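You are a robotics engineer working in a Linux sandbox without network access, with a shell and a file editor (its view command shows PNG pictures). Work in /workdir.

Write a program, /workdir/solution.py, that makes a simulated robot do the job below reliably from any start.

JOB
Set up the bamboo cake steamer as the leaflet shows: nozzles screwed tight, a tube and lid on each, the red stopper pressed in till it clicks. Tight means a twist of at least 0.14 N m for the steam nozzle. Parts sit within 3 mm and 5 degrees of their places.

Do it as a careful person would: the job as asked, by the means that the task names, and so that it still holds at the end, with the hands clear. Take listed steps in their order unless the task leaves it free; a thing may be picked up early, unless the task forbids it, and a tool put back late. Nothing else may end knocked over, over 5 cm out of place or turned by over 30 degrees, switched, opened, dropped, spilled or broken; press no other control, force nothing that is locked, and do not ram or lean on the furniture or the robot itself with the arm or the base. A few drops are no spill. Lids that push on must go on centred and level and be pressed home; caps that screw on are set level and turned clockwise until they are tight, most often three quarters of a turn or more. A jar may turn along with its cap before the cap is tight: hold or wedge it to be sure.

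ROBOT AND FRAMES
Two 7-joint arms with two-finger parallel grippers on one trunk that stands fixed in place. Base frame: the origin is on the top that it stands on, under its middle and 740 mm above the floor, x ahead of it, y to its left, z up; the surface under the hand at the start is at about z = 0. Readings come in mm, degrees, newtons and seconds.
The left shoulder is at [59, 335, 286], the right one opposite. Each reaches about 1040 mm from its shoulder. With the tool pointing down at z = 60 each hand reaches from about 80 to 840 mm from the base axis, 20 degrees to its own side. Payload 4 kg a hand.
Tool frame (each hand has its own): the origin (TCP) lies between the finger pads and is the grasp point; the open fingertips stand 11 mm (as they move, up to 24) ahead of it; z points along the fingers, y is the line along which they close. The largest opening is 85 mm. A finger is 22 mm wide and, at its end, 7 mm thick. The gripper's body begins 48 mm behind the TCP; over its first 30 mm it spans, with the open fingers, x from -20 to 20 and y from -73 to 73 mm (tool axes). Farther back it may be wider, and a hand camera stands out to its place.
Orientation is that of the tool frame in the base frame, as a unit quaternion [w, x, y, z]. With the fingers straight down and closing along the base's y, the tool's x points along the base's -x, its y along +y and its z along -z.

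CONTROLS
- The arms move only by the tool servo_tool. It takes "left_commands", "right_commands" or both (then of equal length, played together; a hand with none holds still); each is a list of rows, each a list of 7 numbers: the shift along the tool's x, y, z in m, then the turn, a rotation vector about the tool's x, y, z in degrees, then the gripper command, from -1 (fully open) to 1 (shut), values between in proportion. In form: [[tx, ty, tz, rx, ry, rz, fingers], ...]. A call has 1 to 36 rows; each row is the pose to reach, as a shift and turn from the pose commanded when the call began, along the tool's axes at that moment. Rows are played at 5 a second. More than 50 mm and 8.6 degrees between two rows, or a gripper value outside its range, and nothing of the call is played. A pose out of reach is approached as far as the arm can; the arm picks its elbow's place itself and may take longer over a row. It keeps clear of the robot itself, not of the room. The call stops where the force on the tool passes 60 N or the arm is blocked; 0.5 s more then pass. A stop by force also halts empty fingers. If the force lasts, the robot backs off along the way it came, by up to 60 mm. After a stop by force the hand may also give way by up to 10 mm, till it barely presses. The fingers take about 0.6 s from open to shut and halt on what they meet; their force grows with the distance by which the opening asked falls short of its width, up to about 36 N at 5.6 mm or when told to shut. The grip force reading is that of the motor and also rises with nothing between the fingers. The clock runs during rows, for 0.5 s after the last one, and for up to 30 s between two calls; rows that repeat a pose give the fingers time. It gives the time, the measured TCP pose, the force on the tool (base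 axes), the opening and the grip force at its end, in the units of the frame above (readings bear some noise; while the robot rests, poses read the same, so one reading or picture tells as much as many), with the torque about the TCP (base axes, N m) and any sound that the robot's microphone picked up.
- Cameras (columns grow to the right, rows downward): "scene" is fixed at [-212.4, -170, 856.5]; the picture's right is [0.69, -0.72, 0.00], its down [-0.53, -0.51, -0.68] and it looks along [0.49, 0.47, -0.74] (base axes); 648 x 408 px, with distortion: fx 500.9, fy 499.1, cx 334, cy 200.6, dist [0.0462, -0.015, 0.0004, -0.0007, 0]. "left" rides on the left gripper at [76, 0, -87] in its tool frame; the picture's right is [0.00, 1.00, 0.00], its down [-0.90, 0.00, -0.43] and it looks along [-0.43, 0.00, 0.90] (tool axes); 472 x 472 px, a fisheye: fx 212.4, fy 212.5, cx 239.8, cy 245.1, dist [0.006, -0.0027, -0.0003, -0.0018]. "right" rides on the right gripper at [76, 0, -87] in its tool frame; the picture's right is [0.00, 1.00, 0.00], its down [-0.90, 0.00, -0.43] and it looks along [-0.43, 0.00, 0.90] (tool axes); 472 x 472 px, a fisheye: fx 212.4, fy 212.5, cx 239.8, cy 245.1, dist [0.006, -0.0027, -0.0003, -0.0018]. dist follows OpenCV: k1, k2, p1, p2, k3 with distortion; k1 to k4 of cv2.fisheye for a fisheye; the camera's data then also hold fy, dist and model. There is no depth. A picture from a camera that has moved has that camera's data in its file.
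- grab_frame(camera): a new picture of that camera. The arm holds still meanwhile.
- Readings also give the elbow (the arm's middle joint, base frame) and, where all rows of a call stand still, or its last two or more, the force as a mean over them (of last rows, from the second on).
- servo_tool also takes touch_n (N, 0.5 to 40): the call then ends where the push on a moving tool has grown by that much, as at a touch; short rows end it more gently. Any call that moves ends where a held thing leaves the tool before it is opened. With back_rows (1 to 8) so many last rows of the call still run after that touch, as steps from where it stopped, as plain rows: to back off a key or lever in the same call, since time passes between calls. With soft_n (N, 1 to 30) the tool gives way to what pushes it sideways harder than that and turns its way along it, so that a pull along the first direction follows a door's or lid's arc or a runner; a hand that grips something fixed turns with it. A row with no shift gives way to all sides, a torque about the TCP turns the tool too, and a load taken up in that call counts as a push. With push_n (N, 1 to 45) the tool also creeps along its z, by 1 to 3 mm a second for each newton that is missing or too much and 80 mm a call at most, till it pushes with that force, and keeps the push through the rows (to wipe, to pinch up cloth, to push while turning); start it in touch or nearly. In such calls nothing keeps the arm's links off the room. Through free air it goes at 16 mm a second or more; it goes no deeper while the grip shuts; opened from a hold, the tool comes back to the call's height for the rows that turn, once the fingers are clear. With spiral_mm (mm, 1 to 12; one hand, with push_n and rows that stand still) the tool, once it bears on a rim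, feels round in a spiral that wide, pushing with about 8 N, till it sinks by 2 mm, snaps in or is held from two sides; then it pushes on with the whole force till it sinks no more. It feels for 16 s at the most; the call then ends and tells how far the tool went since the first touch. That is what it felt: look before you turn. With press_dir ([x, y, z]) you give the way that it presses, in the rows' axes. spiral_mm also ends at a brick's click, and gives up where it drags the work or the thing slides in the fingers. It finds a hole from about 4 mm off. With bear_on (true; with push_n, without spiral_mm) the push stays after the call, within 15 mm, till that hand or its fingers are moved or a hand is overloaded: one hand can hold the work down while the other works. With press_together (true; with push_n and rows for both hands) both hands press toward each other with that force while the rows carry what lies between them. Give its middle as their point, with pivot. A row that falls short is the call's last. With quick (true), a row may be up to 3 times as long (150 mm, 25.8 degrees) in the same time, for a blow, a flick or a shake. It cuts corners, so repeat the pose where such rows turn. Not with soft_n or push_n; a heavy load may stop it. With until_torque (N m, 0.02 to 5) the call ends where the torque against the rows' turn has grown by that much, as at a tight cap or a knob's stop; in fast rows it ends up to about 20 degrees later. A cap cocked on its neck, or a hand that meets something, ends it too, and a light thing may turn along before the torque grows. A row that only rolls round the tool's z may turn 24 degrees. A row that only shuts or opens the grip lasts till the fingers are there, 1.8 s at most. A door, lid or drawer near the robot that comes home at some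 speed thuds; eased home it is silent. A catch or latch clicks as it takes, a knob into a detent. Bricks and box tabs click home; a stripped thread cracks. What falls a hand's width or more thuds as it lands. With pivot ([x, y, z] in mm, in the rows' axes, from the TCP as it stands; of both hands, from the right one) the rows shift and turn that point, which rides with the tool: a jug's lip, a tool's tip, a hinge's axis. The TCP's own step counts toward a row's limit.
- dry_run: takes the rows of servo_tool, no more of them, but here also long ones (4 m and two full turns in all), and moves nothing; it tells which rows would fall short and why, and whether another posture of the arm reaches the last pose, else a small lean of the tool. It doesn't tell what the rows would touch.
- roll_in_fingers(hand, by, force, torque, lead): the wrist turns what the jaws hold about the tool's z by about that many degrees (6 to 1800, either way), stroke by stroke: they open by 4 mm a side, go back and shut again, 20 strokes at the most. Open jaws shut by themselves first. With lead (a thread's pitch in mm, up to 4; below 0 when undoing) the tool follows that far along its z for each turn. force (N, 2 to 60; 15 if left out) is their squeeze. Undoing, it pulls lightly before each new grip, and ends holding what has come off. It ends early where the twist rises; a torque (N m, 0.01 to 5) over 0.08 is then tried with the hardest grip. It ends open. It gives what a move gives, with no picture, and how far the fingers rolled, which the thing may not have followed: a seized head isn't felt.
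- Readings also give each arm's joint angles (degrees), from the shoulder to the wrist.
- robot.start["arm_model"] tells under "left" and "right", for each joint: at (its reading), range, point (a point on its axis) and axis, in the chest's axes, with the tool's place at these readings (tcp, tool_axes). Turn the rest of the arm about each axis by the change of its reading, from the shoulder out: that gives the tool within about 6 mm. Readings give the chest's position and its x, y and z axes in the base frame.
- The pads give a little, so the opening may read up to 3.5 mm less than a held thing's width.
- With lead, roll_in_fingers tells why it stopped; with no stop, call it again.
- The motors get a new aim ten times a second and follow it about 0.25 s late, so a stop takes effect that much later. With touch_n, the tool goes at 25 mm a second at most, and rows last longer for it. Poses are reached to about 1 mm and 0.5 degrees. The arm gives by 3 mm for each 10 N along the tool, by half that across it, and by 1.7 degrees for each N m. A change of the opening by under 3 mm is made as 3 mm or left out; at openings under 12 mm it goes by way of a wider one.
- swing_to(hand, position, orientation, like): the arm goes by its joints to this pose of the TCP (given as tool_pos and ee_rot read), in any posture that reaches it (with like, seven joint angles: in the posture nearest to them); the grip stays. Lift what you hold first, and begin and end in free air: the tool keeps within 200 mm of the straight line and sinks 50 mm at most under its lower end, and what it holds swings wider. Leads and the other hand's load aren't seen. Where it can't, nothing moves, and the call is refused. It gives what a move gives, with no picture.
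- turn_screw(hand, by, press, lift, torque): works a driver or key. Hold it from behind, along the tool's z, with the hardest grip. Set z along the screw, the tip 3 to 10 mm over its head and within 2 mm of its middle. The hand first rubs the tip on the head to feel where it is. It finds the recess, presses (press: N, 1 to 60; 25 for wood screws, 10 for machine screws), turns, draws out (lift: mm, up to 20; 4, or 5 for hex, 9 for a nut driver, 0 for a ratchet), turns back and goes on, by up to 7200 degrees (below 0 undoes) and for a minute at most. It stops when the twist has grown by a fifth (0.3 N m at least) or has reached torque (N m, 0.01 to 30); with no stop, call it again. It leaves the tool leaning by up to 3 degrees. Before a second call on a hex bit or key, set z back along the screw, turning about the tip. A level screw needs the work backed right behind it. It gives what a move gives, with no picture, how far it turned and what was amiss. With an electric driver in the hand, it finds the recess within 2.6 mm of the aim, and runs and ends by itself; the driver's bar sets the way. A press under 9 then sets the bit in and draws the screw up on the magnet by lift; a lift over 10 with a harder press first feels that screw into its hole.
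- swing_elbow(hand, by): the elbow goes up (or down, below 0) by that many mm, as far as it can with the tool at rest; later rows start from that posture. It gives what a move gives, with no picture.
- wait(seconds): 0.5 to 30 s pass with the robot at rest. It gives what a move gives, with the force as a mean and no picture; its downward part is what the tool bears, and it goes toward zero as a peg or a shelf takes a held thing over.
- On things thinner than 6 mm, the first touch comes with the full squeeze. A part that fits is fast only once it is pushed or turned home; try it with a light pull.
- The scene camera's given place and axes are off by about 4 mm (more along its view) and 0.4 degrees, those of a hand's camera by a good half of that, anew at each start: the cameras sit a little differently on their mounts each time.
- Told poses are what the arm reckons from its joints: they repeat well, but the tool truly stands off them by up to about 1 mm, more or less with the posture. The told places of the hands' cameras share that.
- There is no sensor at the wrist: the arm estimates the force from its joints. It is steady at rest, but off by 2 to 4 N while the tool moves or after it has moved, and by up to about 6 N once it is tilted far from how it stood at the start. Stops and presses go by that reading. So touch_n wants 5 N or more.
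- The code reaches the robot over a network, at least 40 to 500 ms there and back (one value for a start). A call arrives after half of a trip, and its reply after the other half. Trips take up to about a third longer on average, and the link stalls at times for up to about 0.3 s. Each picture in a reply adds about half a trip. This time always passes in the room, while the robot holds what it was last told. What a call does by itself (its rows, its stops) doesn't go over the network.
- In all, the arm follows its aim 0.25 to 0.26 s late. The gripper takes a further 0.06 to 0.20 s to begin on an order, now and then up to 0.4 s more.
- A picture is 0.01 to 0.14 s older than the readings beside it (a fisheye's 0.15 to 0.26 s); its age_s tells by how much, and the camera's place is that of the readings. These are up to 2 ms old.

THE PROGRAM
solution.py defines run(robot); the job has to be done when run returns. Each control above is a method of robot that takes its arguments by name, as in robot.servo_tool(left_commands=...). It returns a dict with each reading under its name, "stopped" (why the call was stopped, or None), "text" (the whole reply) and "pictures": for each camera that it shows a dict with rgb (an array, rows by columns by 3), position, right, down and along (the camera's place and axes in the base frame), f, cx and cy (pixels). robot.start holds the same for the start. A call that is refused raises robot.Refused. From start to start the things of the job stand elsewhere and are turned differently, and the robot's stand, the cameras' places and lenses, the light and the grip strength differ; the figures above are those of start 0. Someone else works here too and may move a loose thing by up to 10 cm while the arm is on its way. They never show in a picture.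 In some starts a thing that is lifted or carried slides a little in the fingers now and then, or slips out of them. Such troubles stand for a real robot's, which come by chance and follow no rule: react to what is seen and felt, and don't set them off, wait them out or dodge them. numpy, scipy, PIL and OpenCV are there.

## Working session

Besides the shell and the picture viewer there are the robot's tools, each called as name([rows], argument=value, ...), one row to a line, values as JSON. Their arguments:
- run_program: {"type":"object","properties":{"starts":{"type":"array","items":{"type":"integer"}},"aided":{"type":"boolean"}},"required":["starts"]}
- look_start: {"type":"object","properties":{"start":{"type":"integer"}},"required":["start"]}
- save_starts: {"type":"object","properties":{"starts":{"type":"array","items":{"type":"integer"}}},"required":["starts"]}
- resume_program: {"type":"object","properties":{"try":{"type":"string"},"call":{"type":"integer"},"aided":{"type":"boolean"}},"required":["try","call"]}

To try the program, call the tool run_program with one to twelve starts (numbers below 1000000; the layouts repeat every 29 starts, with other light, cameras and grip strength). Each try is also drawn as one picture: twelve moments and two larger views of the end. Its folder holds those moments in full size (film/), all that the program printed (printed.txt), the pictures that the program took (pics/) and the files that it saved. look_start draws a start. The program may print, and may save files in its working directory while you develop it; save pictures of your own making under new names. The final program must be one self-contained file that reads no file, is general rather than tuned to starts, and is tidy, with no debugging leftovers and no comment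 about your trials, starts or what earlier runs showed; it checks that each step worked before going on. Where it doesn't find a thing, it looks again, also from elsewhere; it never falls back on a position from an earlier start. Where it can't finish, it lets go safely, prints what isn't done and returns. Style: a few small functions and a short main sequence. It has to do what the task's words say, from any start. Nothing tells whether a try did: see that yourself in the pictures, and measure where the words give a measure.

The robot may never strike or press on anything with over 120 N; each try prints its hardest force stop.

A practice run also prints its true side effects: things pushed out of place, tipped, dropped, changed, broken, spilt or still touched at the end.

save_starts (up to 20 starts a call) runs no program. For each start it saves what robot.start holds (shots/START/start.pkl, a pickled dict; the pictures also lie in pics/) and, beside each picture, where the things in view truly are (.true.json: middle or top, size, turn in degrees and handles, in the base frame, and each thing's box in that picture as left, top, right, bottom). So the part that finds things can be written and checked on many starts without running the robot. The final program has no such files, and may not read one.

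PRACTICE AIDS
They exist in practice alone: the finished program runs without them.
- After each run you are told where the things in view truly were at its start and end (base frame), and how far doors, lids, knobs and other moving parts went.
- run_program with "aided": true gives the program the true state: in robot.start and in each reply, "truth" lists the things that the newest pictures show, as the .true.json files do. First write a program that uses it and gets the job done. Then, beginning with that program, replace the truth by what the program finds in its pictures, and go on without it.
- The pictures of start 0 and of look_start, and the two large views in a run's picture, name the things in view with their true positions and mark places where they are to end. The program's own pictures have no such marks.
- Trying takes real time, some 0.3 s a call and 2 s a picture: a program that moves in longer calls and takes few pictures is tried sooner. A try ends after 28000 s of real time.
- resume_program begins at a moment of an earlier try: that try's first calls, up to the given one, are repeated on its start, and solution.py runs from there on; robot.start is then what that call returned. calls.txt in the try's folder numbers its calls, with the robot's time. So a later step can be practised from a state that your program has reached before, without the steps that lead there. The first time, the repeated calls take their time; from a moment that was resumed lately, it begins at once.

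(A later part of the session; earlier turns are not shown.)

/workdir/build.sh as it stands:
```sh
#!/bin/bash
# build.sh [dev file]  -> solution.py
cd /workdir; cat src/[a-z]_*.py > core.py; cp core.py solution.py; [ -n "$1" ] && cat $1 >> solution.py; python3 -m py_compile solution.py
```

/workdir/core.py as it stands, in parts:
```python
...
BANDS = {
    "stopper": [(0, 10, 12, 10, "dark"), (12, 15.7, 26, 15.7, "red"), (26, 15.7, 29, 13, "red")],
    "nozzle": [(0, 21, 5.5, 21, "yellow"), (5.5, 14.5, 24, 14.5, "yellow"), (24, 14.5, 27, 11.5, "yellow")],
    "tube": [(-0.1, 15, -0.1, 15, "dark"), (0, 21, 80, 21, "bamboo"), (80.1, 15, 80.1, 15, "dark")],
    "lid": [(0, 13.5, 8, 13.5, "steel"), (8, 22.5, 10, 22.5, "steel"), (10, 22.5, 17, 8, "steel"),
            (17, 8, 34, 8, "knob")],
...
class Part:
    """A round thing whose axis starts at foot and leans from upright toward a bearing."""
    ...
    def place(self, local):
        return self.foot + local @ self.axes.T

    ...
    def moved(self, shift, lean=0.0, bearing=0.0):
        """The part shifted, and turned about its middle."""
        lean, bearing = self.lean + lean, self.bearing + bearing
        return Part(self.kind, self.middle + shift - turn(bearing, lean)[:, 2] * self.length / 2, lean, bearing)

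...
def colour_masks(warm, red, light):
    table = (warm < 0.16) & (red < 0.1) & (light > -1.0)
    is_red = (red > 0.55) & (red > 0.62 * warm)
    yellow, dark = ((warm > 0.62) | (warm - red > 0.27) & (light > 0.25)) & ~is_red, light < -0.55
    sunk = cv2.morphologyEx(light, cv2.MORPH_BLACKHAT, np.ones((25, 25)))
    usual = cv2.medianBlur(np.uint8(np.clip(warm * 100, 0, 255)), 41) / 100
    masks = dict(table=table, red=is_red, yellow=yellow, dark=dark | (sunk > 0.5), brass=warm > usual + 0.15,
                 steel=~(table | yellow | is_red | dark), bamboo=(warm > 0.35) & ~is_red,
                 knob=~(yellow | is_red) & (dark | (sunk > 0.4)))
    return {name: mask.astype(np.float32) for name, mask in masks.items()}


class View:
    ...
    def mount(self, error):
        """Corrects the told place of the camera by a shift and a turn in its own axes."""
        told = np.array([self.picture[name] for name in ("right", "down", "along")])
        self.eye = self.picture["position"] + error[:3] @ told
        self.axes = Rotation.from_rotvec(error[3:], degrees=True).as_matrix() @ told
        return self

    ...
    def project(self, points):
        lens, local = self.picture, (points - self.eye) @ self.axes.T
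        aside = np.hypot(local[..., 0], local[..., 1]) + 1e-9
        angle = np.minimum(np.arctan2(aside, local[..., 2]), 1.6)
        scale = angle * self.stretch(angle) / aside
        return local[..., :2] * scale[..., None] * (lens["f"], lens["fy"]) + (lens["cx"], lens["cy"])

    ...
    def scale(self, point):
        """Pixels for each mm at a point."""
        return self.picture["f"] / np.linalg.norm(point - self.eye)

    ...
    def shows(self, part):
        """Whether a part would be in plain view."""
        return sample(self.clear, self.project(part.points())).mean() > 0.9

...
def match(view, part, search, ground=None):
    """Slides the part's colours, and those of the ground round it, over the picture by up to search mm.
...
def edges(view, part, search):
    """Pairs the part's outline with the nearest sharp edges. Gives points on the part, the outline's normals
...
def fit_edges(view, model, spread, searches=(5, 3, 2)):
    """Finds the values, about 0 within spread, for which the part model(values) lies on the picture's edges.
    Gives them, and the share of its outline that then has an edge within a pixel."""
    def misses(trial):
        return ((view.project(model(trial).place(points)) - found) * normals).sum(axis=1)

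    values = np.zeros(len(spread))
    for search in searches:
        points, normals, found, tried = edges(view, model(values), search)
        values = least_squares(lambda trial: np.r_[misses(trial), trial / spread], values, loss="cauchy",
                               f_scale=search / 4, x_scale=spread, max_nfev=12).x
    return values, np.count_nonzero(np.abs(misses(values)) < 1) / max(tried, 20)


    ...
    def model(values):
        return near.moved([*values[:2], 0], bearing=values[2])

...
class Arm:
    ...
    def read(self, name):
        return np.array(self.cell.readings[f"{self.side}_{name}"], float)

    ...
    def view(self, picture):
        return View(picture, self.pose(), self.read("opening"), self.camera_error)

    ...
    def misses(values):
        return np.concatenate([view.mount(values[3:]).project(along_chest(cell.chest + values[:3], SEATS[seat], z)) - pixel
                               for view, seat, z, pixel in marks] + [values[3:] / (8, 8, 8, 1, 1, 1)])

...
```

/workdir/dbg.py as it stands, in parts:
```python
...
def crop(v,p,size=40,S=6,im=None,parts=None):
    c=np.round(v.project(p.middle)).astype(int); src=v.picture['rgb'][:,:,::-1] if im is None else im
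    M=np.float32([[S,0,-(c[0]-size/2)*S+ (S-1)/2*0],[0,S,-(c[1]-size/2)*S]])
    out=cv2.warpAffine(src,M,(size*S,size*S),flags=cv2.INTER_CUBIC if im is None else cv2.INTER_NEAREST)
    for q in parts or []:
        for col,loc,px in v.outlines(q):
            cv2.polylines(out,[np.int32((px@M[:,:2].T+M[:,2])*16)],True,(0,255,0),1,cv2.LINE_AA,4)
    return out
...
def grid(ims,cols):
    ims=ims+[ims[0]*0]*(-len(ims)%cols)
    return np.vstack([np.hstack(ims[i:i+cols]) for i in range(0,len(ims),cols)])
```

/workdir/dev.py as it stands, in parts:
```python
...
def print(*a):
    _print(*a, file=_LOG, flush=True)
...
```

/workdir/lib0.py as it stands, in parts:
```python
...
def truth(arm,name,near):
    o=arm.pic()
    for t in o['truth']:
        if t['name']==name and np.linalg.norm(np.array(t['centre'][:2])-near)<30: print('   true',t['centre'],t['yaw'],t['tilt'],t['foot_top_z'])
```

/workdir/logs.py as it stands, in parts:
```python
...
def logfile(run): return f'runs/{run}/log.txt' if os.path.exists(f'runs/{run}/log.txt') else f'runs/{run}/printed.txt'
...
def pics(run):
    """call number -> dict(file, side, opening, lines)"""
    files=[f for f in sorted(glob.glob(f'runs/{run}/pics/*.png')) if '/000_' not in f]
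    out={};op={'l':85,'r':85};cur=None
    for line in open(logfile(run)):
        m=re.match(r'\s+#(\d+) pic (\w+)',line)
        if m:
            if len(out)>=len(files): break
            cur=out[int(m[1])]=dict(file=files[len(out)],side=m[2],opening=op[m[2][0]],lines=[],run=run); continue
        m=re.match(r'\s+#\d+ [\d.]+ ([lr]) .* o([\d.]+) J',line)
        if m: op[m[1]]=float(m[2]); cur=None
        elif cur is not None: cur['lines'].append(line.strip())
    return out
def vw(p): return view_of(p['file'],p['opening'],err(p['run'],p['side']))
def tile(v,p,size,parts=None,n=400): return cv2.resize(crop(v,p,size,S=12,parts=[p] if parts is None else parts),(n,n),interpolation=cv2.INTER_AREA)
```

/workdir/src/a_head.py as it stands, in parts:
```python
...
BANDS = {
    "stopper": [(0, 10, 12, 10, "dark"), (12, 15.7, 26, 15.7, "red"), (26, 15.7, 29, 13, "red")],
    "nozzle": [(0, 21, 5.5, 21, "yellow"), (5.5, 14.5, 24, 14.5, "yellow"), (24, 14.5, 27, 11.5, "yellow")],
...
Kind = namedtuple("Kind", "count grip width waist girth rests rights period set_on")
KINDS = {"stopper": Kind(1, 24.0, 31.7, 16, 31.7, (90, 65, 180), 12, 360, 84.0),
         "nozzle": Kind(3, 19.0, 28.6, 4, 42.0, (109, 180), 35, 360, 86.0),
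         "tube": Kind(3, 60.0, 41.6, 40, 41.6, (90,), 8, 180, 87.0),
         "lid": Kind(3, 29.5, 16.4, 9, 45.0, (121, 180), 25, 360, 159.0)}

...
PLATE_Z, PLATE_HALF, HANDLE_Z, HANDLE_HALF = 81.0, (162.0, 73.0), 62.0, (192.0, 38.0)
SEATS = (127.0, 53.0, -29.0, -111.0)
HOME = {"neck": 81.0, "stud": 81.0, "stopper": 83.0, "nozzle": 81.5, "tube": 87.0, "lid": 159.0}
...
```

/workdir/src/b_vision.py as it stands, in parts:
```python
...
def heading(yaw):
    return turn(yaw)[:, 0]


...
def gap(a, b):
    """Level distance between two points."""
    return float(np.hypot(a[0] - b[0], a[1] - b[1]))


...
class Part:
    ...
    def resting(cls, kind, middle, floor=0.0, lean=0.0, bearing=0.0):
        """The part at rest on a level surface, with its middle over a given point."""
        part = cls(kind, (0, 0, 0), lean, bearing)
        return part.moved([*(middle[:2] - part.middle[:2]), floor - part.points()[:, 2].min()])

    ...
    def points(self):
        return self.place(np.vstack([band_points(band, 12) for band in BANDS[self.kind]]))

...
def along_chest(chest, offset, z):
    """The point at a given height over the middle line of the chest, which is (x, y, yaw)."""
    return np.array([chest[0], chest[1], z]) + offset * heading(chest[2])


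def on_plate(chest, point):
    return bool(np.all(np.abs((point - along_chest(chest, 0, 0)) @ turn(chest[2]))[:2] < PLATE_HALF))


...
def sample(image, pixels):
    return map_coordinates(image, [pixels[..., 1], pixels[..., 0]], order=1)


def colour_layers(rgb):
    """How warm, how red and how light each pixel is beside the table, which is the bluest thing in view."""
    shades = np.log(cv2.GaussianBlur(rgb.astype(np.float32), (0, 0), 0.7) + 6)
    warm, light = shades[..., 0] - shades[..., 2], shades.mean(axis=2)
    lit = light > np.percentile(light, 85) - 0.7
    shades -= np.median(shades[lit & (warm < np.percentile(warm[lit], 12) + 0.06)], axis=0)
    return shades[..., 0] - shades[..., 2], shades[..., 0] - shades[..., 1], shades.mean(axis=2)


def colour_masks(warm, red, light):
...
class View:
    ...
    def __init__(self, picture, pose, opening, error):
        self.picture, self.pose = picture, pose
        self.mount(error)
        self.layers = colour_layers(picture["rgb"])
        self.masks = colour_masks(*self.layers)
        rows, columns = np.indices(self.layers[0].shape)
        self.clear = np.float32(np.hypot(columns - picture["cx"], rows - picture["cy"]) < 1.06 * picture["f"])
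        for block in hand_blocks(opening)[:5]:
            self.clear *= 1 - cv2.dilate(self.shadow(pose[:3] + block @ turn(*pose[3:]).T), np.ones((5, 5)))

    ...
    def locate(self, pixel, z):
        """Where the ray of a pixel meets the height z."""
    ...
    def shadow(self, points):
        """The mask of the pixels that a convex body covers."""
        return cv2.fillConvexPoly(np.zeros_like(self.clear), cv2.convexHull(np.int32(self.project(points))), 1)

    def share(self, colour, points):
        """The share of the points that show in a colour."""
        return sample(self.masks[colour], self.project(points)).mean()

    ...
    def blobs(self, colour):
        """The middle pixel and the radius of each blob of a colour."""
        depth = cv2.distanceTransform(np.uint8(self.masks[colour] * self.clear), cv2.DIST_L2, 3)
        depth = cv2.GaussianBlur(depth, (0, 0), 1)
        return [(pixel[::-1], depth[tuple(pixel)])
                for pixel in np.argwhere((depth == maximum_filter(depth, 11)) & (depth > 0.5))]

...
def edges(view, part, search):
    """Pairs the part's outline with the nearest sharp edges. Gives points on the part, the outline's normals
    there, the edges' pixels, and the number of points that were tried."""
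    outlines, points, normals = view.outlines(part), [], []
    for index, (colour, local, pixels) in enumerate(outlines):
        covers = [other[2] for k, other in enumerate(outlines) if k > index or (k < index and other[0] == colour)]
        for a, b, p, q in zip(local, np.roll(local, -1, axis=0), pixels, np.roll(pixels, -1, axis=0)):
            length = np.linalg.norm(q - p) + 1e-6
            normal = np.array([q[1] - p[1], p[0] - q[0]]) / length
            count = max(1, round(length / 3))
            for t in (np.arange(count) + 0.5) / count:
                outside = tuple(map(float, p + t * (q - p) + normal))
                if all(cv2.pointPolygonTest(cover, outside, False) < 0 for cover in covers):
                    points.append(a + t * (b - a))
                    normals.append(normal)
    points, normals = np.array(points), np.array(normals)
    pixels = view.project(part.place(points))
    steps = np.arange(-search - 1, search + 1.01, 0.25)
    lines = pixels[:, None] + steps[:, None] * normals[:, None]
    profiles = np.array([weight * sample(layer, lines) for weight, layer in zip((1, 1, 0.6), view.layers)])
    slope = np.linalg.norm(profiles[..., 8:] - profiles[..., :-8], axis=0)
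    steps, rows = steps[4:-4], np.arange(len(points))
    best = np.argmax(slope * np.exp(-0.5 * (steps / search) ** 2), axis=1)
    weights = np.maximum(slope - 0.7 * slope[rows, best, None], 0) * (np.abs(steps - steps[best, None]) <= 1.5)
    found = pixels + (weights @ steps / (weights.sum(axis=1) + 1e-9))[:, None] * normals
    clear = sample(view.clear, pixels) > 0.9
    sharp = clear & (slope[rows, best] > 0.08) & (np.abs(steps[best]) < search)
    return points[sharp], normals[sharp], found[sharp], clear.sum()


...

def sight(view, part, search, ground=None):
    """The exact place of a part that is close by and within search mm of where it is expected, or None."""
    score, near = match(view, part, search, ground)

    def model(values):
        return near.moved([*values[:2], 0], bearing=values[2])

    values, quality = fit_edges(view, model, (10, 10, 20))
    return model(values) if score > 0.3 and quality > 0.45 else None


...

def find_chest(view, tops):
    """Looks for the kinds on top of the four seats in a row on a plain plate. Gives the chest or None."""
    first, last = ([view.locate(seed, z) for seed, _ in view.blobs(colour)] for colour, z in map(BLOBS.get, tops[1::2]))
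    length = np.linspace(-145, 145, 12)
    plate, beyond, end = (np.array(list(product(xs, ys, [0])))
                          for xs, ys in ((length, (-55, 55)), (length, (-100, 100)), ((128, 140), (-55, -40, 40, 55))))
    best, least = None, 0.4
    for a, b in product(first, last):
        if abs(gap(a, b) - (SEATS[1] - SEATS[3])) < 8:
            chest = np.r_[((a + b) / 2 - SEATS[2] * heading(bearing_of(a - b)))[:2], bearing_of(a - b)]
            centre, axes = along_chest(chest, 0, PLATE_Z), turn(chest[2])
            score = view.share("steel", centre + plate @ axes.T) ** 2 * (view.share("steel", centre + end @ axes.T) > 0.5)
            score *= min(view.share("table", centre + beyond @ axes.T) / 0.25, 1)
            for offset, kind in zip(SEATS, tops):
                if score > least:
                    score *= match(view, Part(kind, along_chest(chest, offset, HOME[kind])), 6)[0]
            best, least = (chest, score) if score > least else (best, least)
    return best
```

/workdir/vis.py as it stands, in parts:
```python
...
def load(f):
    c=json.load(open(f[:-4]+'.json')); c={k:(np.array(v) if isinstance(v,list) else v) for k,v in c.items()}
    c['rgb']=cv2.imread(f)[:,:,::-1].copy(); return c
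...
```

```bash
cd /workdir && cat > ds.py <<'E'
from logs import *
N={'bamboo tube':'tube','tube lid':'lid','steam nozzle':'nozzle','filler stopper':'stopper'}
def items(prefix):
    for r in sorted(glob.glob(f'runs/{prefix}*')):
        run=r[5:]; T=dict(map(json.loads,open(r+'/truth.txt')))
        for n,p in pics(run).items():
            if T.get(n) is not None: yield run,n,p,T[n]
def chest_of(run):
    s=open(logfile(run)).read(); m=re.findall(r'calibrate: \w+ err .* chest \[(.*?)\]',s); return np.array(m[-1].split(),float) if m else None
def best_fit(v,kind,t):
    """model at the true place & tilt with the best bearing"""
    c=np.array(t['centre']); best=None
    for b in range(0,360 if 5<t['tilt']<175 else 1,10):
        p=Part(kind,(0,0,0),t['tilt'],b); p=p.moved(c-p.middle); s,_=match(v,p,3,'steel' if c[2]>70 else 'table')
        if best is None or s>best[0]: best=(s,p)
    p=best[1]; model=lambda x:p.moved([*x[:2],0],bearing=x[2]); x,q=fit_edges(v,model,(10,10,20)); return model(x),best[0],q
E
python3 - <<'E'
from ds import *
best={}
for run,n,p,T in items('014'):
    c=json.load(open(p['file'][:-4]+'.json')); eye=np.array(c['position'])
    for t in T:
        if t['name'] in N and t['tilt']>15 and t['centre'][2]<110:
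            d=np.array(t['centre'])-eye; dist=np.linalg.norm(d)
            if d@np.array(c['along'])/dist>0.75:
                k=(N[t['name']],round(t['tilt']/8),run,t['centre'][2]>70)
                if k not in best or dist<best[k][0]: best[k]=(dist,run,n,p,t)
ims=[]
for k,(dist,run,n,p,t) in sorted(best.items()):
    v=vw(p); part,s,q=best_fit(v,k[0],t); size=int((part.length+35)*v.scale(part.middle))
    a=tile(v,part,size,n=260); a=np.uint8(255*(a/255.)**0.75)
    cv2.putText(a,f"{run[-2:]}#{n} t{t['tilt']} s{s:.2f} q{q:.2f}",(2,14),0,.5,(0,255,255),1); ims.append(a)
cv2.imwrite('o.png',grid(ims,6)); print(len(ims))
E
```

```text
19
```

View /workdir/o.png

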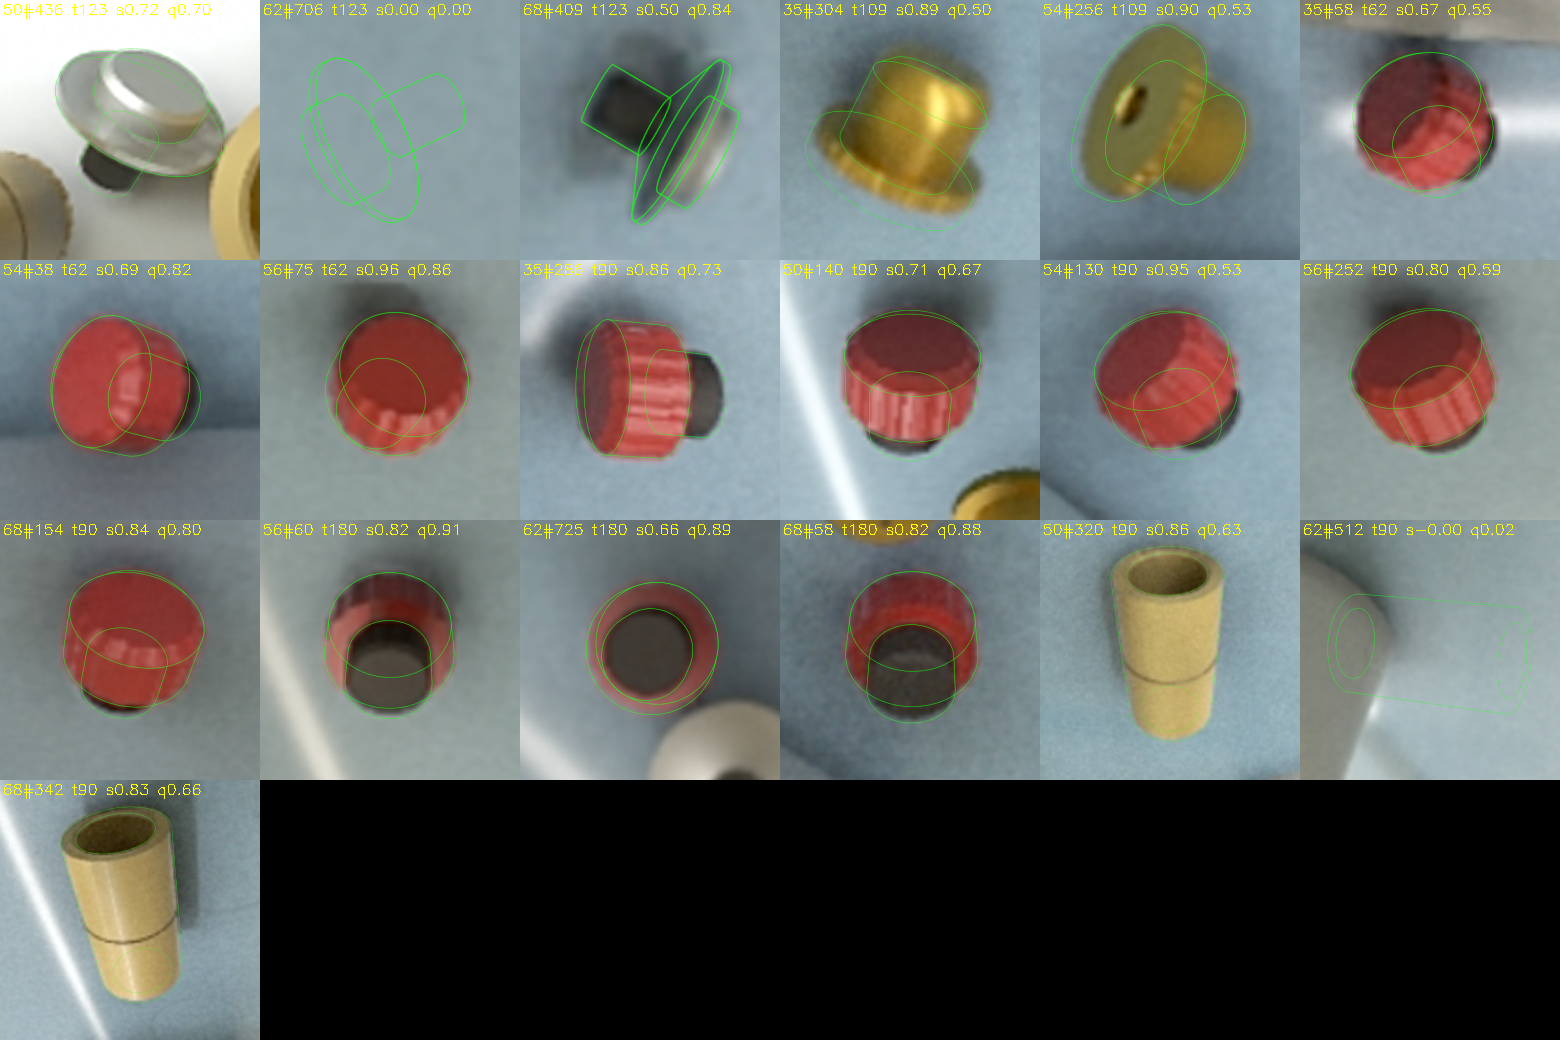

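```bash
cd /workdir && sed -i "s|files=\[f for f in sorted(glob.glob(f'runs/{run}/pics/\*.png')) if|files=[f for f in sorted(glob.glob(f'runs/{run}/pics/*.png'),key=lambda f:int(f.split('/')[-1].split('_')[0])) if|" logs.py && grep -h -A3 "sight nozzle.*(109" runs/014_start35/log.txt | grep -o " o[0-9.]* " | tr -d '\n'; echo; cat > t13.py <<'E'
from ds import *
import core,sys
S={}
for run,n,p,T in items('014'):
    c=json.load(open(p['file'][:-4]+'.json')); eye=np.array(c['position'])
    for t in T:
        if t['name'] in N and t['centre'][2]<45:
            d=np.array(t['centre'])-eye; dist=np.linalg.norm(d)
            if d@np.array(c['along'])/dist>0.8 and dist<270: S.setdefault((N[t['name']],t['tilt']>15),[]).append((p,t))
print({k:len(v) for k,v in S.items()}, {k[0]:v[0][1]['size'] for k,v in S.items() if not k[1]})
M={'nozzle':([20.5,4,14.5,22,12],lambda x:[(0,x[0],x[1],x[0],'yellow'),(x[1],x[2],x[3],x[2],'yellow'),(x[3],x[2],27,x[4],'yellow')]),
 'stopper':([10,11,15.8,15.8],lambda x:[(0,x[0],x[1],x[0],'dark'),(x[1],x[2],29,x[3],'red')]),
 'lid':([13.5,8,22.5,10,17,8],lambda x:[(0,x[0],x[1],x[0],'steel'),(x[1],x[2],x[3],x[2],'steel'),(x[3],x[2],x[4],x[5],'steel'),(x[4],x[5],34,x[5],'knob')]),
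 'tube':([21,15],lambda x:[(-.1,x[1],-.1,x[1],'dark'),(0,x[0],80,x[0],'bamboo'),(80.1,x[1],80.1,x[1],'dark')])}
rng=np.random.default_rng(0)
for kind,(x0,f) in M.items():
    core.BANDS[kind]=f(x0); V=[]
    for k in (False,True):
        L=S.get((kind,k),[])
        for i in rng.permutation(len(L))[:10]:
            v=vw(L[i][0]); part,s,q=best_fit(v,kind,L[i][1])
            if s>0.4 and v.shows(part): V.append([v,part,k])
    def cost(x,refit=False):
        core.BANDS[kind]=f(x); tot=[]
        for e in V:
            v,p,_=e; model=lambda y:p.moved([*y[:2],0],bearing=y[2])
            if refit: e[1]=p=model(fit_edges(v,model,(10,10,20),(3,2))[0])
            pts,nor,found,tried=edges(v,p,2.5); d=((v.project(p.place(pts))-found)*nor).sum(1)
            tot.append(np.exp(-d**2/2/.6**2).sum()/tried)
        return np.array(tot)
    x=np.array(x0,float); best=cost(x,True).mean()
    for step in (1,1,.5,.5,.25):
        for i in range(len(x)):
            for sg in (1,-1):
                y=x.copy(); y[i]+=sg*step; c=cost(y).mean()
                if c>best: x,best=y,c
        best=cost(x,True).mean()
    print(kind,x.round(2).tolist(),len(V),round(best,2),cost(x).round(1))
E
python3 t13.py
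```

```text
 o64.4  o27.2  o64.7  o39.3 
{('stopper', False): 6, ('tube', False): 24, ('nozzle', False): 56, ('stopper', True): 116, ('lid', False): 74, ('nozzle', True): 3, ('tube', True): 10, ('lid', True): 4} {'stopper': [32.0, 32.0, 29.0], 'tube': [42.0, 42.0, 80.0], 'nozzle': [43.0, 41.0, 27.0], 'lid': [45.0, 45.0, 34.0]}
nozzle [20.0, 4.75, 13.0, 22.5, 8.75] 12 0.76 [0.8 0.9 0.6 0.6 0.6 0.8 0.8 0.9 0.9 0.8 0.7 0.7]
stopper [9.0, 11.75, 14.3, 14.55] 16 0.6 [0.8 0.8 0.8 0.9 0.8 0.8 0.5 0.6 0.5 0.4 0.4 0.4 0.5 0.5 0.5 0.5]
lid [11.25, 9.5, 22.5, 10.5, 17.0, 6.75] 11 0.78 [0.9 0.8 0.9 0.9 0.9 0.9 0.8 0.8 0.7 0.5 0.5]
tube [20.25, 14.25] 17 0.7 [0.7 0.7 0.8 0.6 0.7 0.7 0.8 0.7 0.7 0.7 0.7 0.7 0.7 0.7 0.7 0.7 0.7]
```

```bash
cd /workdir && grep -h "choose: nozzle.*lean 109\|sight nozzle.*(109" runs/014_start35/log.txt | cut -c1-170; python3 - <<'E'
def sub(f,a,b):
    s=open(f).read(); assert s.count(a)==1,(f,a,s.count(a)); open(f,'w').write(s.replace(a,b))
B='src/b_vision.py'
sub(B,'''    profiles = np.array([weight * sample(layer, lines) for weight, layer in zip((1, 1, 0.6), view.layers)])
''','''    red, green, blue = (sample(layer, lines) for layer in view.layers)
    profiles = np.array([red - blue, red - green, 0.6 * green]) / (green.mean(axis=1, keepdims=True) + 20)
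''')
sub(B,'''        self.layers = colour_layers(picture["rgb"])
        self.masks = colour_masks(*self.layers)
''','''        smooth = cv2.GaussianBlur(picture["rgb"].astype(np.float32), (0, 0), 0.7)
        self.layers, self.masks = cv2.split(smooth), colour_masks(*colour_layers(smooth))
''')
sub(B,'np.log(cv2.GaussianBlur(rgb.astype(np.float32), (0, 0), 0.7) + 6)','np.log(rgb + 6)')
E
./build.sh dev.py; python3 t13.py | tail -4; cat t10.py | head -30
```

```text
    choose: nozzle [ 443.3 -128.8   17.3] lean 109.0 b 220 right held lean 80 pose [ 442.5 -127.    33.   295.    29. ] cpu 1.5
    sight nozzle at [ 442.3 -126.7   17.3] score 0.94 q 0.64 -> [-0.9  1.4  0. ] (109.0, 221) true [443.0, -127.0, 17.0] tilt 112 z [-11.0, 44.0]
    choose: nozzle [179.8 140.5  17.3] lean 109.0 b 240 left held lean 70 pose [179.8 140.4  31.6 270.   39. ] cpu 0.3
    sight nozzle at [180.  141.9  17.3] score 0.89 q 0.49 -> [2.4 3.5 0. ] (109.0, 242) true [179.0, 142.0, 17.0] tilt 109 z [-13.0, 46.0]
nozzle [20.5, 5.0, 13.5, 20.75, 10.5] 12 0.84 [0.9 0.9 0.8 0.8 0.9 0.8 0.8 0.9 0.8 0.9 0.6 0.9]
stopper [8.75, 11.75, 14.8, 14.55] 16 0.67 [0.8 0.8 0.7 0.8 0.8 0.8 0.7 0.4 0.6 0.3 0.6 0.6 0.7 0.7 0.6 0.7]
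lid [11.25, 10.25, 22.5, 10.25, 16.5, 7.25] 11 0.8 [0.9 0.9 0.9 0.9 0.9 0.9 0.8 0.9 0.7 0.6 0.5]
tube [20.25, 14.75] 17 0.75 [0.7 0.8 0.8 0.7 0.8 0.8 0.8 0.7 0.7 0.7 0.7 0.7 0.7 0.7 0.7 0.7 0.7]
from logs import *
import sys
for run in sys.argv[1:]:
    P=pics(run); print(run)
    rows=[];studs=[]
    for n,p in P.items():
        for l in p['lines']:
            m=re.match(r'sight (\w+) at \[(.*?)\] score ([\d.]+) q ([\d.]+) -> \[(.*?)\] .*?(?:true (\[.*?\]).*)?$',l)
            if m:
                at=np.array(m[2].split(),float)+np.array(m[5].split(),float); tr=m[6] and np.array(eval(m[6]))
                rows.append((n,p,m[1],at,tr,m[3],m[4]))
                if m[1] in('nozzle','stopper') and tr is not None and tr[2]>80: studs.append(tr)
    for n,p,k,at,tr,sc,q in rows:
        if tr is None:
            c=[s for s in studs if gap(s,at)<20]
            if not c: continue
            tr=np.mean(c,axis=0)
        v=view_of(p['file']) ; e=(at-tr)*[1,1,0]; rel=(tr-v.pose[:3])@turn(v.pose[3])
        if (k in('stud','neck') and v.pose[2]>170): continue
        print(f"{n:4d} {p['side'][0]} {k:8s} yaw {v.pose[3]:5.0f} rel {rel.round()} err {e[:2]} hand {(e@turn(v.pose[3]))[:2]} {sc} {q}")
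```

```bash
cd /workdir && python3 - <<'E'
s=open('src/a_head.py').read()
i=s.index('    "stopper": [(0, 10'); j=s.index('    "stud"')
s=s[:i]+'''    "stopper": [(0, 9.2, 11.7, 9.2, "dark"), (11.7, 15, 29, 15, "red")],
    "nozzle": [(0, 20.5, 5, 20.5, "yellow"), (5, 13.7, 21, 13.7, "yellow"), (21, 13.7, 27, 10.5, "yellow")],
    "tube": [(-0.1, 14.8, -0.1, 14.8, "dark"), (0, 20.5, 80, 20.5, "bamboo"), (80.1, 14.8, 80.1, 14.8, "dark")],
    "lid": [(0, 12, 9, 12, "steel"), (9, 22.5, 10.3, 22.5, "steel"), (10.3, 22.5, 16.5, 7.5, "steel"),
            (16.5, 7.5, 34, 7.5, "knob")],
'''+s[j:]
s=s.replace('(90, 65, 180)','(90, 62, 180)').replace('(121, 180)','(123, 180)')
open('src/a_head.py','w').write(s)
E
./build.sh dev.py; cat > t14.py <<'E'
from ds import *
import sys
ims=[]
for run,n in [a.split(':') for a in sys.argv[2:]]:
    run=glob.glob(f'runs/{sys.argv[1][:3]}_start{run}')[0][5:]; n=int(n); T=dict(map(json.loads,open(f'runs/{run}/truth.txt'))); v=vw(pics(run)[n])
    t=min((t for t in T[n] if t['name'] in N and t['tilt']>15),key=lambda t:np.linalg.norm(t['centre']-v.eye))
    part,s,q=best_fit(v,N[t['name']],t); size=int((part.length+22)*v.scale(part.middle)); S=12
    a=crop(v,part,size,S=S,parts=[part]); c=np.round(v.project(part.middle))
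    for f in edges(v,part,2.5)[2]: cv2.circle(a,tuple(np.int32((f-c+size/2)*S)),3,(255,255,0),-1)
    a=cv2.resize(a,(320,320),interpolation=cv2.INTER_AREA); cv2.putText(a,f"{run[-2:]}#{n} t{t['tilt']} s{s:.2f} q{q:.2f}",(2,14),0,.5,(0,255,255),1); ims.append(a)
cv2.imwrite('o.png',grid(ims,5))
E
python3 t14.py 014 35:58 54:38 35:286 50:140 54:130 56:252 35:304 54:256 68:342 50:436
```

```text
(no output)
```

View /workdir/o.png

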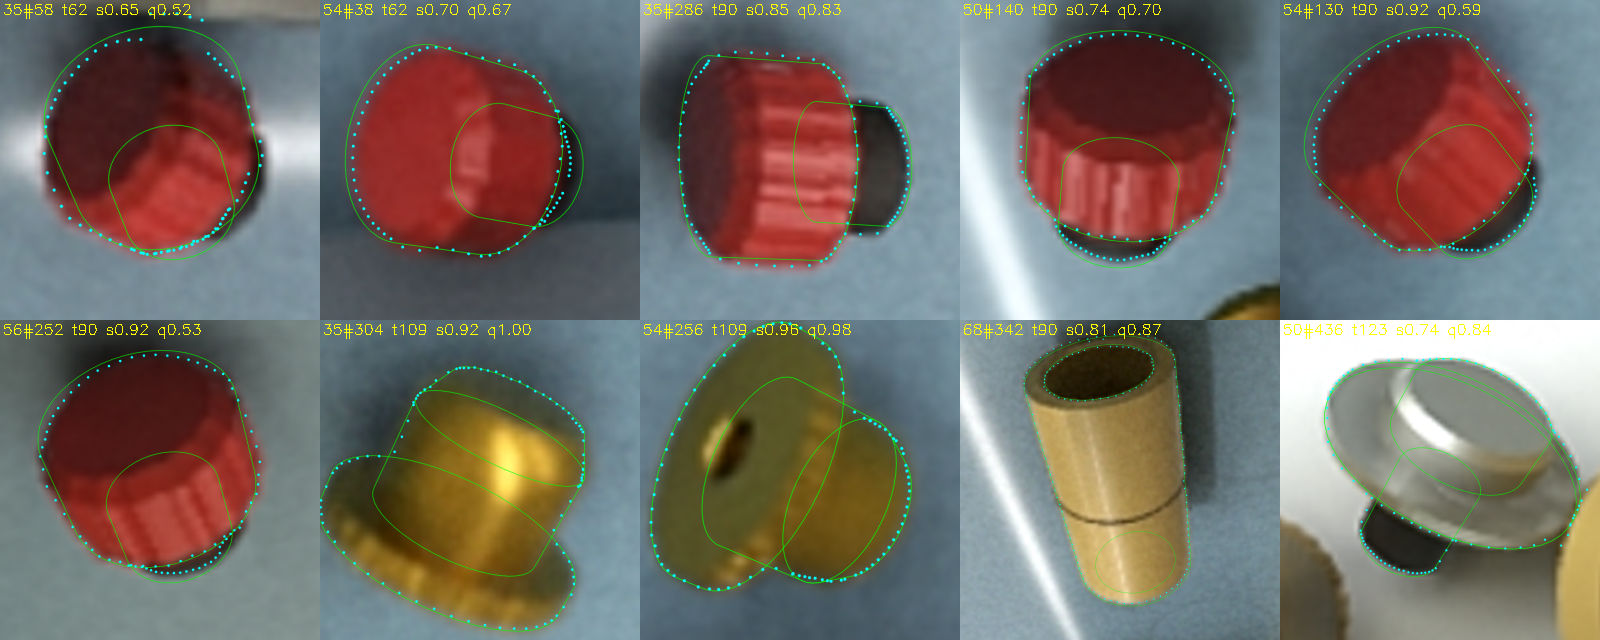

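```bash
cd /workdir && python3 - <<'E'
s=open('t13.py').read()
s=s.replace("""([10,11,15.8,15.8],lambda x:[(0,x[0],x[1],x[0],'dark'),(x[1],x[2],29,x[3],'red')])""","""([8,3,10,11,15.3,26,13,29],lambda x:[(0,x[0],x[1],x[2],'dark'),(x[1],x[2],x[3],x[2],'dark'),(x[3],x[4],x[5],x[4],'red'),(x[5],x[4],x[7],x[6],'red')])""")
s=s.replace("for kind,(x0,f) in M.items():","for kind,(x0,f) in list(M.items())[1:2]:").replace("[:10]","[:(16 if k else 5)]")
open('t13.py','w').write(s)
E
python3 t13.py | tail -2
```

```text
{('stopper', False): 6, ('tube', False): 24, ('nozzle', False): 56, ('stopper', True): 116, ('lid', False): 74, ('nozzle', True): 3, ('tube', True): 10, ('lid', True): 4} {'stopper': [32.0, 32.0, 29.0], 'tube': [42.0, 42.0, 80.0], 'nozzle': [43.0, 41.0, 27.0], 'lid': [45.0, 45.0, 34.0]}
stopper [8.0, 3.0, 10.25, 11.75, 15.3, 26.0, 12.25, 28.75] 21 0.75 [0.9 0.9 0.9 0.8 0.9 0.9 0.4 0.8 0.4 0.7 0.8 0.7 0.7 0.8 0.4 0.8 0.7 0.8 0.7 0.9 0.7]
```

```bash
cd /workdir && python3 - <<'E'
def sub(f,a,b):
    s=open(f).read(); assert s.count(a)==1,(f,a,s.count(a)); open(f,'w').write(s.replace(a,b))
def between(f,a,b,new):
    s=open(f).read(); i=s.index(a); j=s.index(b,i) if b else len(s); open(f,'w').write(s[:i]+new+s[j:])
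A,B,C,D,E=['src/'+n for n in ('a_head.py','b_vision.py','c_world.py','d_arm.py','e_skills.py')]
sub(A,'''[(0, 9.2, 11.7, 9.2, "dark"), (11.7, 15, 29, 15, "red")],''','''[(0, 8, 3, 10.2, "dark"), (3, 10.2, 11.7, 10.2, "dark"), (11.7, 15.3, 26, 15.3, "red"),
                (26, 15.3, 29, 12.2, "red")],''')
between(B,'def sight(','def find_chest','''def settle(view, part, search, ground=None):
    """Fits a part to the picture by its colours and then by its edges. Gives the score of each, and the part."""
    score, near = match(view, part, search, ground)

    def model(values):
        return near.moved([*values[:2], 0], bearing=values[2])

    values, quality = fit_edges(view, model, (10, 10, 20))
    return score, quality, model(values)


def sight(view, part, search):
    """The exact place of a part that is close by and within search mm of where it is expected, or None."""
    score, quality, exact = settle(view, part, search)
    return exact if score > 0.3 and quality > 0.45 else None


def guesses(view, kind, seed, floor, lean):
    """The likely ways in which a part with a given lean may rest near a pixel: (score, part)."""
    ground = "steel" if floor else "table"
    middle = view.locate(seed, Part.resting(kind, np.zeros(3), floor, lean).middle[2])
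    ways = sorted((match(view, Part.resting(kind, middle, floor, lean, bearing), 28, ground)
                   for bearing in range(0, KINDS[kind].period if 0 < lean < 180 else 1, 24)), key=lambda way: -way[0])
    fits = [settle(view, part, 6, ground) for score, part in ways[:3] if score > 0.35]
    return [(score ** 0.5 * quality, part, score, quality) for score, quality, part in fits]


def find_parts(view, chest, fitted, upset):
    """The loose parts in a picture. Kinds that may be upset are also looked for fallen over and on the chest."""
    found, taken = [], sum((view.shadow(part.points()) for part in fitted), 1 - view.clear)
    for colour, kinds, radius in (("yellow", ("tube", "nozzle"), 4), ("red", ("stopper",), 1.5), ("knob", ("lid",), 2)):
        for (seed, size), kind in product(view.blobs(colour), kinds):
            up = kind in upset and on_plate(chest, view.locate(seed, PLATE_Z + 15))
            spot = view.locate(seed, PLATE_Z * up + 15)
            ring = spot + 45 * np.array([heading(yaw) for yaw in range(0, 360, 20)])
            if (gap(spot, view.eye) < 1.6 * (view.eye[2] - PLATE_Z * up) and (up or view.share("table", ring) > 0.3)
                    and radius < size / view.scale(spot) < 28 and not taken[seed[1], seed[0]]):
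                for lean in (0, *KINDS[kind].rests) if kind in upset else (0,):
                    found += guesses(view, kind, seed, PLATE_Z * up, lean)
    return found


''')
E
./build.sh; cat > t15.py <<'E'
from ds import *
import sys,pickle,time
out=[]; half=int(sys.argv[1]); rng=np.random.default_rng(0); cnt={}
for k,(run,n,p,T) in enumerate(items(sys.argv[2])):
    odd=[t for t in T if t['name'] in N and t['tilt']>15 and t['centre'][2]<110]
    if k%2!=half or rng.random()>(0.6 if odd else 0.3): continue
    v=vw(p); ch=chest_of(run)
    if ch is None: continue
    L=open(logfile(run)).read().split(f'#{n} pic')[0]
    fitted=[Part(kk,along_chest(ch,SEATS[s],HOME[kk])) for s,kk in enumerate(('neck','stud','stud','stud'))]
    for blk in L.split('== ')[1:]:
        if 'insert: True' in blk: kk,_,s=blk.split()[:3]; fitted.append(Part(kk,along_chest(ch,SEATS[int(s)],HOME[kk])))
    if not any('find_parts' in l for l in p['lines']): continue
    t0=time.process_time(); F=find_parts(v,ch,fitted,set(KINDS)); dt=time.process_time()-t0
    out.append(dict(run=run,n=n,p=p,T=T,F=F,dt=dt,fitted=fitted,eye=v.eye))
pickle.dump(out,open(f'cand{half}.pkl','wb')); print(len(out),np.mean([o['dt'] for o in out]))
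E
(OMP_NUM_THREADS=1 timeout 560 python3 t15.py 0 014 & OMP_NUM_THREADS=1 timeout 560 python3 t15.py 1 014; wait)
```

```text
142 2.0621247699929586
151 2.1032803247880802/workdir/core.py:351: RuntimeWarning: invalid value encountered in scalar power
  return [(score ** 0.5 * quality, part, score, quality) for score, quality, part in fits]
/workdir/core.py:351: RuntimeWarning: invalid value encountered in scalar power
  return [(score ** 0.5 * quality, part, score, quality) for score, quality, part in fits]
```

```bash
cd /workdir && cat > t16.py <<'E'
from ds import *
import pickle,collections,sys
O=pickle.load(open('cand0.pkl','rb'))+pickle.load(open('cand1.pkl','rb'))
def ev(f,thr,show=False):
    C=collections.Counter(); bad=[]
    for o in O:
        kept=[]
        for sc,part,s,q in sorted(((f(max(s,0),q,p),p,s,q) for _,p,s,q in o['F']),key=lambda e:-e[0]):
            ray=lambda p:(p.middle-o['eye'])/np.linalg.norm(p.middle-o['eye'])
            if sc>thr and all(np.linalg.norm(ray(part)-ray(k))*np.linalg.norm(part.middle-o['eye'])>28 for k in kept+o['fitted']):
                kept.append(part)
                ts=[t for t in o['T'] if t['name'] in N and gap(t['centre'],part.middle)<30]
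                near='near' if np.linalg.norm(part.middle-o['eye'])<290 else 'far'
                if not ts: r='false'
                else:
                    t=ts[0]; r=('fallen ' if t['tilt']>15 else 'up ')+('ok' if N[t['name']]==part.kind and abs(t['tilt']-part.lean)<12 and gap(t['centre'],part.middle)<8 else 'wrong')
                C[near,r]+=1
                if 'ok' not in r: bad.append((near,r,o['run'][-2:],o['n'],part.kind,part.lean,part.middle.round().tolist(),round(s,2),round(q,2),ts and (N[t['name']],t['tilt'])))
    print(thr,dict(sorted(C.items())))
    if show:
        for b in sorted(bad)[-show:]: print(*b)
if __name__=='__main__':
    for name,f in dict(a=lambda s,q,p:s**.5*q,b=lambda s,q,p:s*q,c=lambda s,q,p:s*q-0.03*bool(p.lean),d=lambda s,q,p:s*q**.5).items():
        print(name); ev(f,.5); ev(f,.6)
    ev(lambda s,q,p:s*q,.55,30)
E
python3 t16.py | sed "s/'//g"
```

```text
a
0.5 {(far, fallen ok): 79, (far, fallen wrong): 42, (far, false): 62, (far, up ok): 538, (far, up wrong): 68, (near, fallen ok): 57, (near, fallen wrong): 8, (near, up ok): 169, (near, up wrong): 5}
0.6 {(far, fallen ok): 63, (far, fallen wrong): 24, (far, false): 14, (far, up ok): 525, (far, up wrong): 56, (near, fallen ok): 56, (near, fallen wrong): 8, (near, up ok): 168, (near, up wrong): 3}
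b
0.5 {(far, fallen ok): 60, (far, fallen wrong): 10, (far, up ok): 478, (far, up wrong): 50, (near, fallen ok): 55, (near, fallen wrong): 9, (near, up ok): 166}
0.6 {(far, fallen ok): 47, (far, fallen wrong): 3, (far, up ok): 441, (far, up wrong): 35, (near, fallen ok): 54, (near, fallen wrong): 9, (near, up ok): 157}
c
0.5 {(far, fallen ok): 55, (far, fallen wrong): 11, (far, up ok): 501, (far, up wrong): 22, (near, fallen ok): 55, (near, fallen wrong): 9, (near, up ok): 166}
0.6 {(far, fallen ok): 38, (far, fallen wrong): 3, (far, up ok): 460, (far, up wrong): 14, (near, fallen ok): 54, (near, fallen wrong): 9, (near, up ok): 157}
d
0.5 {(far, fallen ok): 77, (far, fallen wrong): 6, (far, false): 49, (far, up ok): 487, (far, up wrong): 68, (near, fallen ok): 58, (near, fallen wrong): 8, (near, false): 6, (near, up ok): 165, (near, up wrong): 1}
0.6 {(far, fallen ok): 54, (far, fallen wrong): 3, (far, false): 3, (far, up ok): 443, (far, up wrong): 47, (near, fallen ok): 56, (near, fallen wrong): 8, (near, false): 1, (near, up ok): 158, (near, up wrong): 1}
0.55 {(far, fallen ok): 52, (far, fallen wrong): 5, (far, up ok): 463, (far, up wrong): 41, (near, fallen ok): 55, (near, fallen wrong): 9, (near, up ok): 162}
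far up wrong 62 136 nozzle 109.0 [142.0, 99.0, 17.0] 0.8 0.9 (nozzle, 0)
far up wrong 62 136 nozzle 109.0 [287.0, -222.0, 17.0] 0.94 0.94 (nozzle, 0)
far up wrong 62 218 nozzle 180.0 [267.0, 203.0, 14.0] 0.69 0.86 (nozzle, 0)
far up wrong 62 235 lid 180.0 [136.0, -6.0, 17.0] 0.72 0.84 (lid, 0)
far up wrong 62 274 lid 180.0 [232.0, -50.0, 17.0] 0.61 0.93 (lid, 0)
far up wrong 62 280 lid 180.0 [136.0, -6.0, 17.0] 0.75 0.85 (lid, 0)
far up wrong 62 356 lid 180.0 [314.0, 309.0, 17.0] 0.84 1.0 (lid, 0)
far up wrong 62 436 lid 180.0 [134.0, -14.0, 17.0] 0.73 0.91 (lid, 0)
far up wrong 62 464 lid 180.0 [313.0, 307.0, 17.0] 0.88 1.0 (lid, 0)
far up wrong 62 497 lid 180.0 [135.0, -15.0, 17.0] 0.72 0.9 (lid, 0)
far up wrong 62 523 lid 180.0 [314.0, 309.0, 17.0] 0.84 1.0 (lid, 0)
far up wrong 62 545 lid 180.0 [134.0, -14.0, 17.0] 0.72 0.91 (lid, 0)
far up wrong 62 570 lid 180.0 [314.0, 309.0, 17.0] 0.83 1.0 (lid, 0)
far up wrong 62 591 lid 180.0 [134.0, -14.0, 17.0] 0.71 0.91 (lid, 0)
far up wrong 62 657 lid 180.0 [139.0, -16.0, 17.0] 0.84 1.0 (lid, 0)
far up wrong 68 17 stopper 62.0 [91.0, 87.0, 15.0] 0.96 1.0 (stopper, 0)
far up wrong 68 22 nozzle 109.0 [440.0, 233.0, 17.0] 0.61 1.0 (tube, 0)
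far up wrong 68 46 nozzle 109.0 [238.0, -5.0, 17.0] 0.66 1.0 (nozzle, 0)
far up wrong 68 49 lid 180.0 [247.0, -78.0, 17.0] 0.72 1.0 (lid, 0)
far up wrong 68 49 nozzle 180.0 [246.0, -6.0, 14.0] 0.74 1.0 (nozzle, 0)
far up wrong 68 502 lid 180.0 [247.0, -83.0, 17.0] 0.83 0.96 (lid, 0)
near fallen wrong 50 140 stopper 0.0 [179.0, 156.0, 14.0] 0.79 0.9 (stopper, 90)
near fallen wrong 50 371 stopper 62.0 [125.0, -300.0, 15.0] 0.74 0.99 (stopper, 90)
near fallen wrong 54 38 stopper 0.0 [369.0, 485.0, 14.0] 0.65 0.94 (stopper, 62)
near fallen wrong 56 245 stopper 62.0 [393.0, -235.0, 15.0] 0.95 0.9 (stopper, 90)
near fallen wrong 56 252 stopper 62.0 [390.0, -238.0, 15.0] 0.93 0.92 (stopper, 90)
near fallen wrong 56 262 stopper 62.0 [390.0, -238.0, 15.0] 0.95 0.91 (stopper, 90)
near fallen wrong 68 134 stopper 62.0 [182.0, -423.0, 15.0] 0.93 0.92 (stopper, 90)
near fallen wrong 68 154 stopper 62.0 [182.0, -423.0, 15.0] 0.92 0.89 (stopper, 90)
near fallen wrong 68 196 stopper 62.0 [179.0, -422.0, 15.0] 0.93 0.91 (stopper, 90)
```

```bash
cd /workdir && python3 - <<'E'
def sub(f,a,b):
    s=open(f).read(); assert s.count(a)==1,(f,a,s.count(a)); open(f,'w').write(s.replace(a,b))
A,B,C,D,E=['src/'+n for n in ('a_head.py','b_vision.py','c_world.py','d_arm.py','e_skills.py')]
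sub(B,'[(score ** 0.5 * quality,','[(score * quality,')
sub(B,'''Gives them, and the share of its outline that then has an edge within a pixel."""''','''Gives them, and how well its outline then lies on the edges, from 0 to 1."""''')
sub(B,'np.count_nonzero(np.abs(misses(values)) < 1) / max(tried, 20)','np.exp(-misses(values) ** 2).sum() / max(tried, 20)')
sub(B,'masks = dict(table=table, red=is_red,','masks = dict(table=table, red=is_red, face=is_red,')
E
./build.sh; cat > t17.py <<'E'
from ds import *
import core,sys,collections
V=[]
for run,n,p,T in items('014'):
    c=json.load(open(p['file'][:-4]+'.json')); eye=np.array(c['position'])
    for t in T:
        d=np.array(t['centre'])-eye; dist=np.linalg.norm(d)
        if t['name']=='filler stopper' and t['centre'][2]<45 and d@np.array(c['along'])/dist>0.75 and dist<300 and p['opening']>45: V.append((run,n,p,t))
V=list({(r,tuple(np.round(json.load(open(p['file'][:-4]+'.json'))['position'],-1))):(r,n,p,t) for r,n,p,t in V}.values())
if sys.argv[1]=='1': core.BANDS['stopper']=core.BANDS['stopper']+[(29.05,12.2,29.05,12.2,'face')]
M=[]
for run,n,p,t in V:
    v=vw(p); seed=v.project(np.array(t['centre'])); sc={}
    for lean in (0,62,90,180):
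        g=guesses(v,'stopper',seed,0,lean); sc[lean]=max([e[0] for e in g],default=0)
    tr=min(sc,key=lambda l:abs(l-t['tilt'])); M.append((round(float(sc[tr]-max(s for l,s in sc.items() if l!=tr)),2),tr,round(float(sc[tr]),2),f'{run[-2:]}#{n}'))
M.sort(); print(sys.argv[1],len(M),M[:10],np.percentile([m[0] for m in M],[25,50,75]),np.percentile([m[2]*100 for m in M],[0,10,50]))
E
(python3 t17.py 0 & python3 t17.py 1; wait)
```

```text
0 66 [(-0.07, 90, 0.69, '56#262'), (-0.03, 90, 0.69, '54#130'), (-0.02, 0, 0.64, '62#30'), (-0.02, 90, 0.57, '50#140'), (-0.01, 62, 0.55, '35#55'), (-0.01, 90, 0.68, '56#245'), (0.0, 90, 0.67, '35#100'), (0.0, 180, 0.0, '62#176'), (0.0, 180, 0.0, '62#687'), (0.01, 62, 0.5, '35#58')] [0.1 0.2 0.3] [ 0.  52.5 73. ]
1 66 [(-0.08, 90, 0.5, '54#130'), (-0.04, 90, 0.42, '35#204'), (-0.02, 0, 0.56, '62#37'), (-0.02, 90, 0.43, '35#126'), (-0.01, 90, 0.44, '35#210'), (0.0, 180, 0.0, '62#176'), (0.0, 180, 0.0, '62#687'), (0.06, 0, 0.64, '35#44'), (0.06, 62, 0.69, '56#75'), (0.07, 0, 0.57, '50#43')] [0.1 0.2 0.4] [ 0.  43.5 69.5]
```

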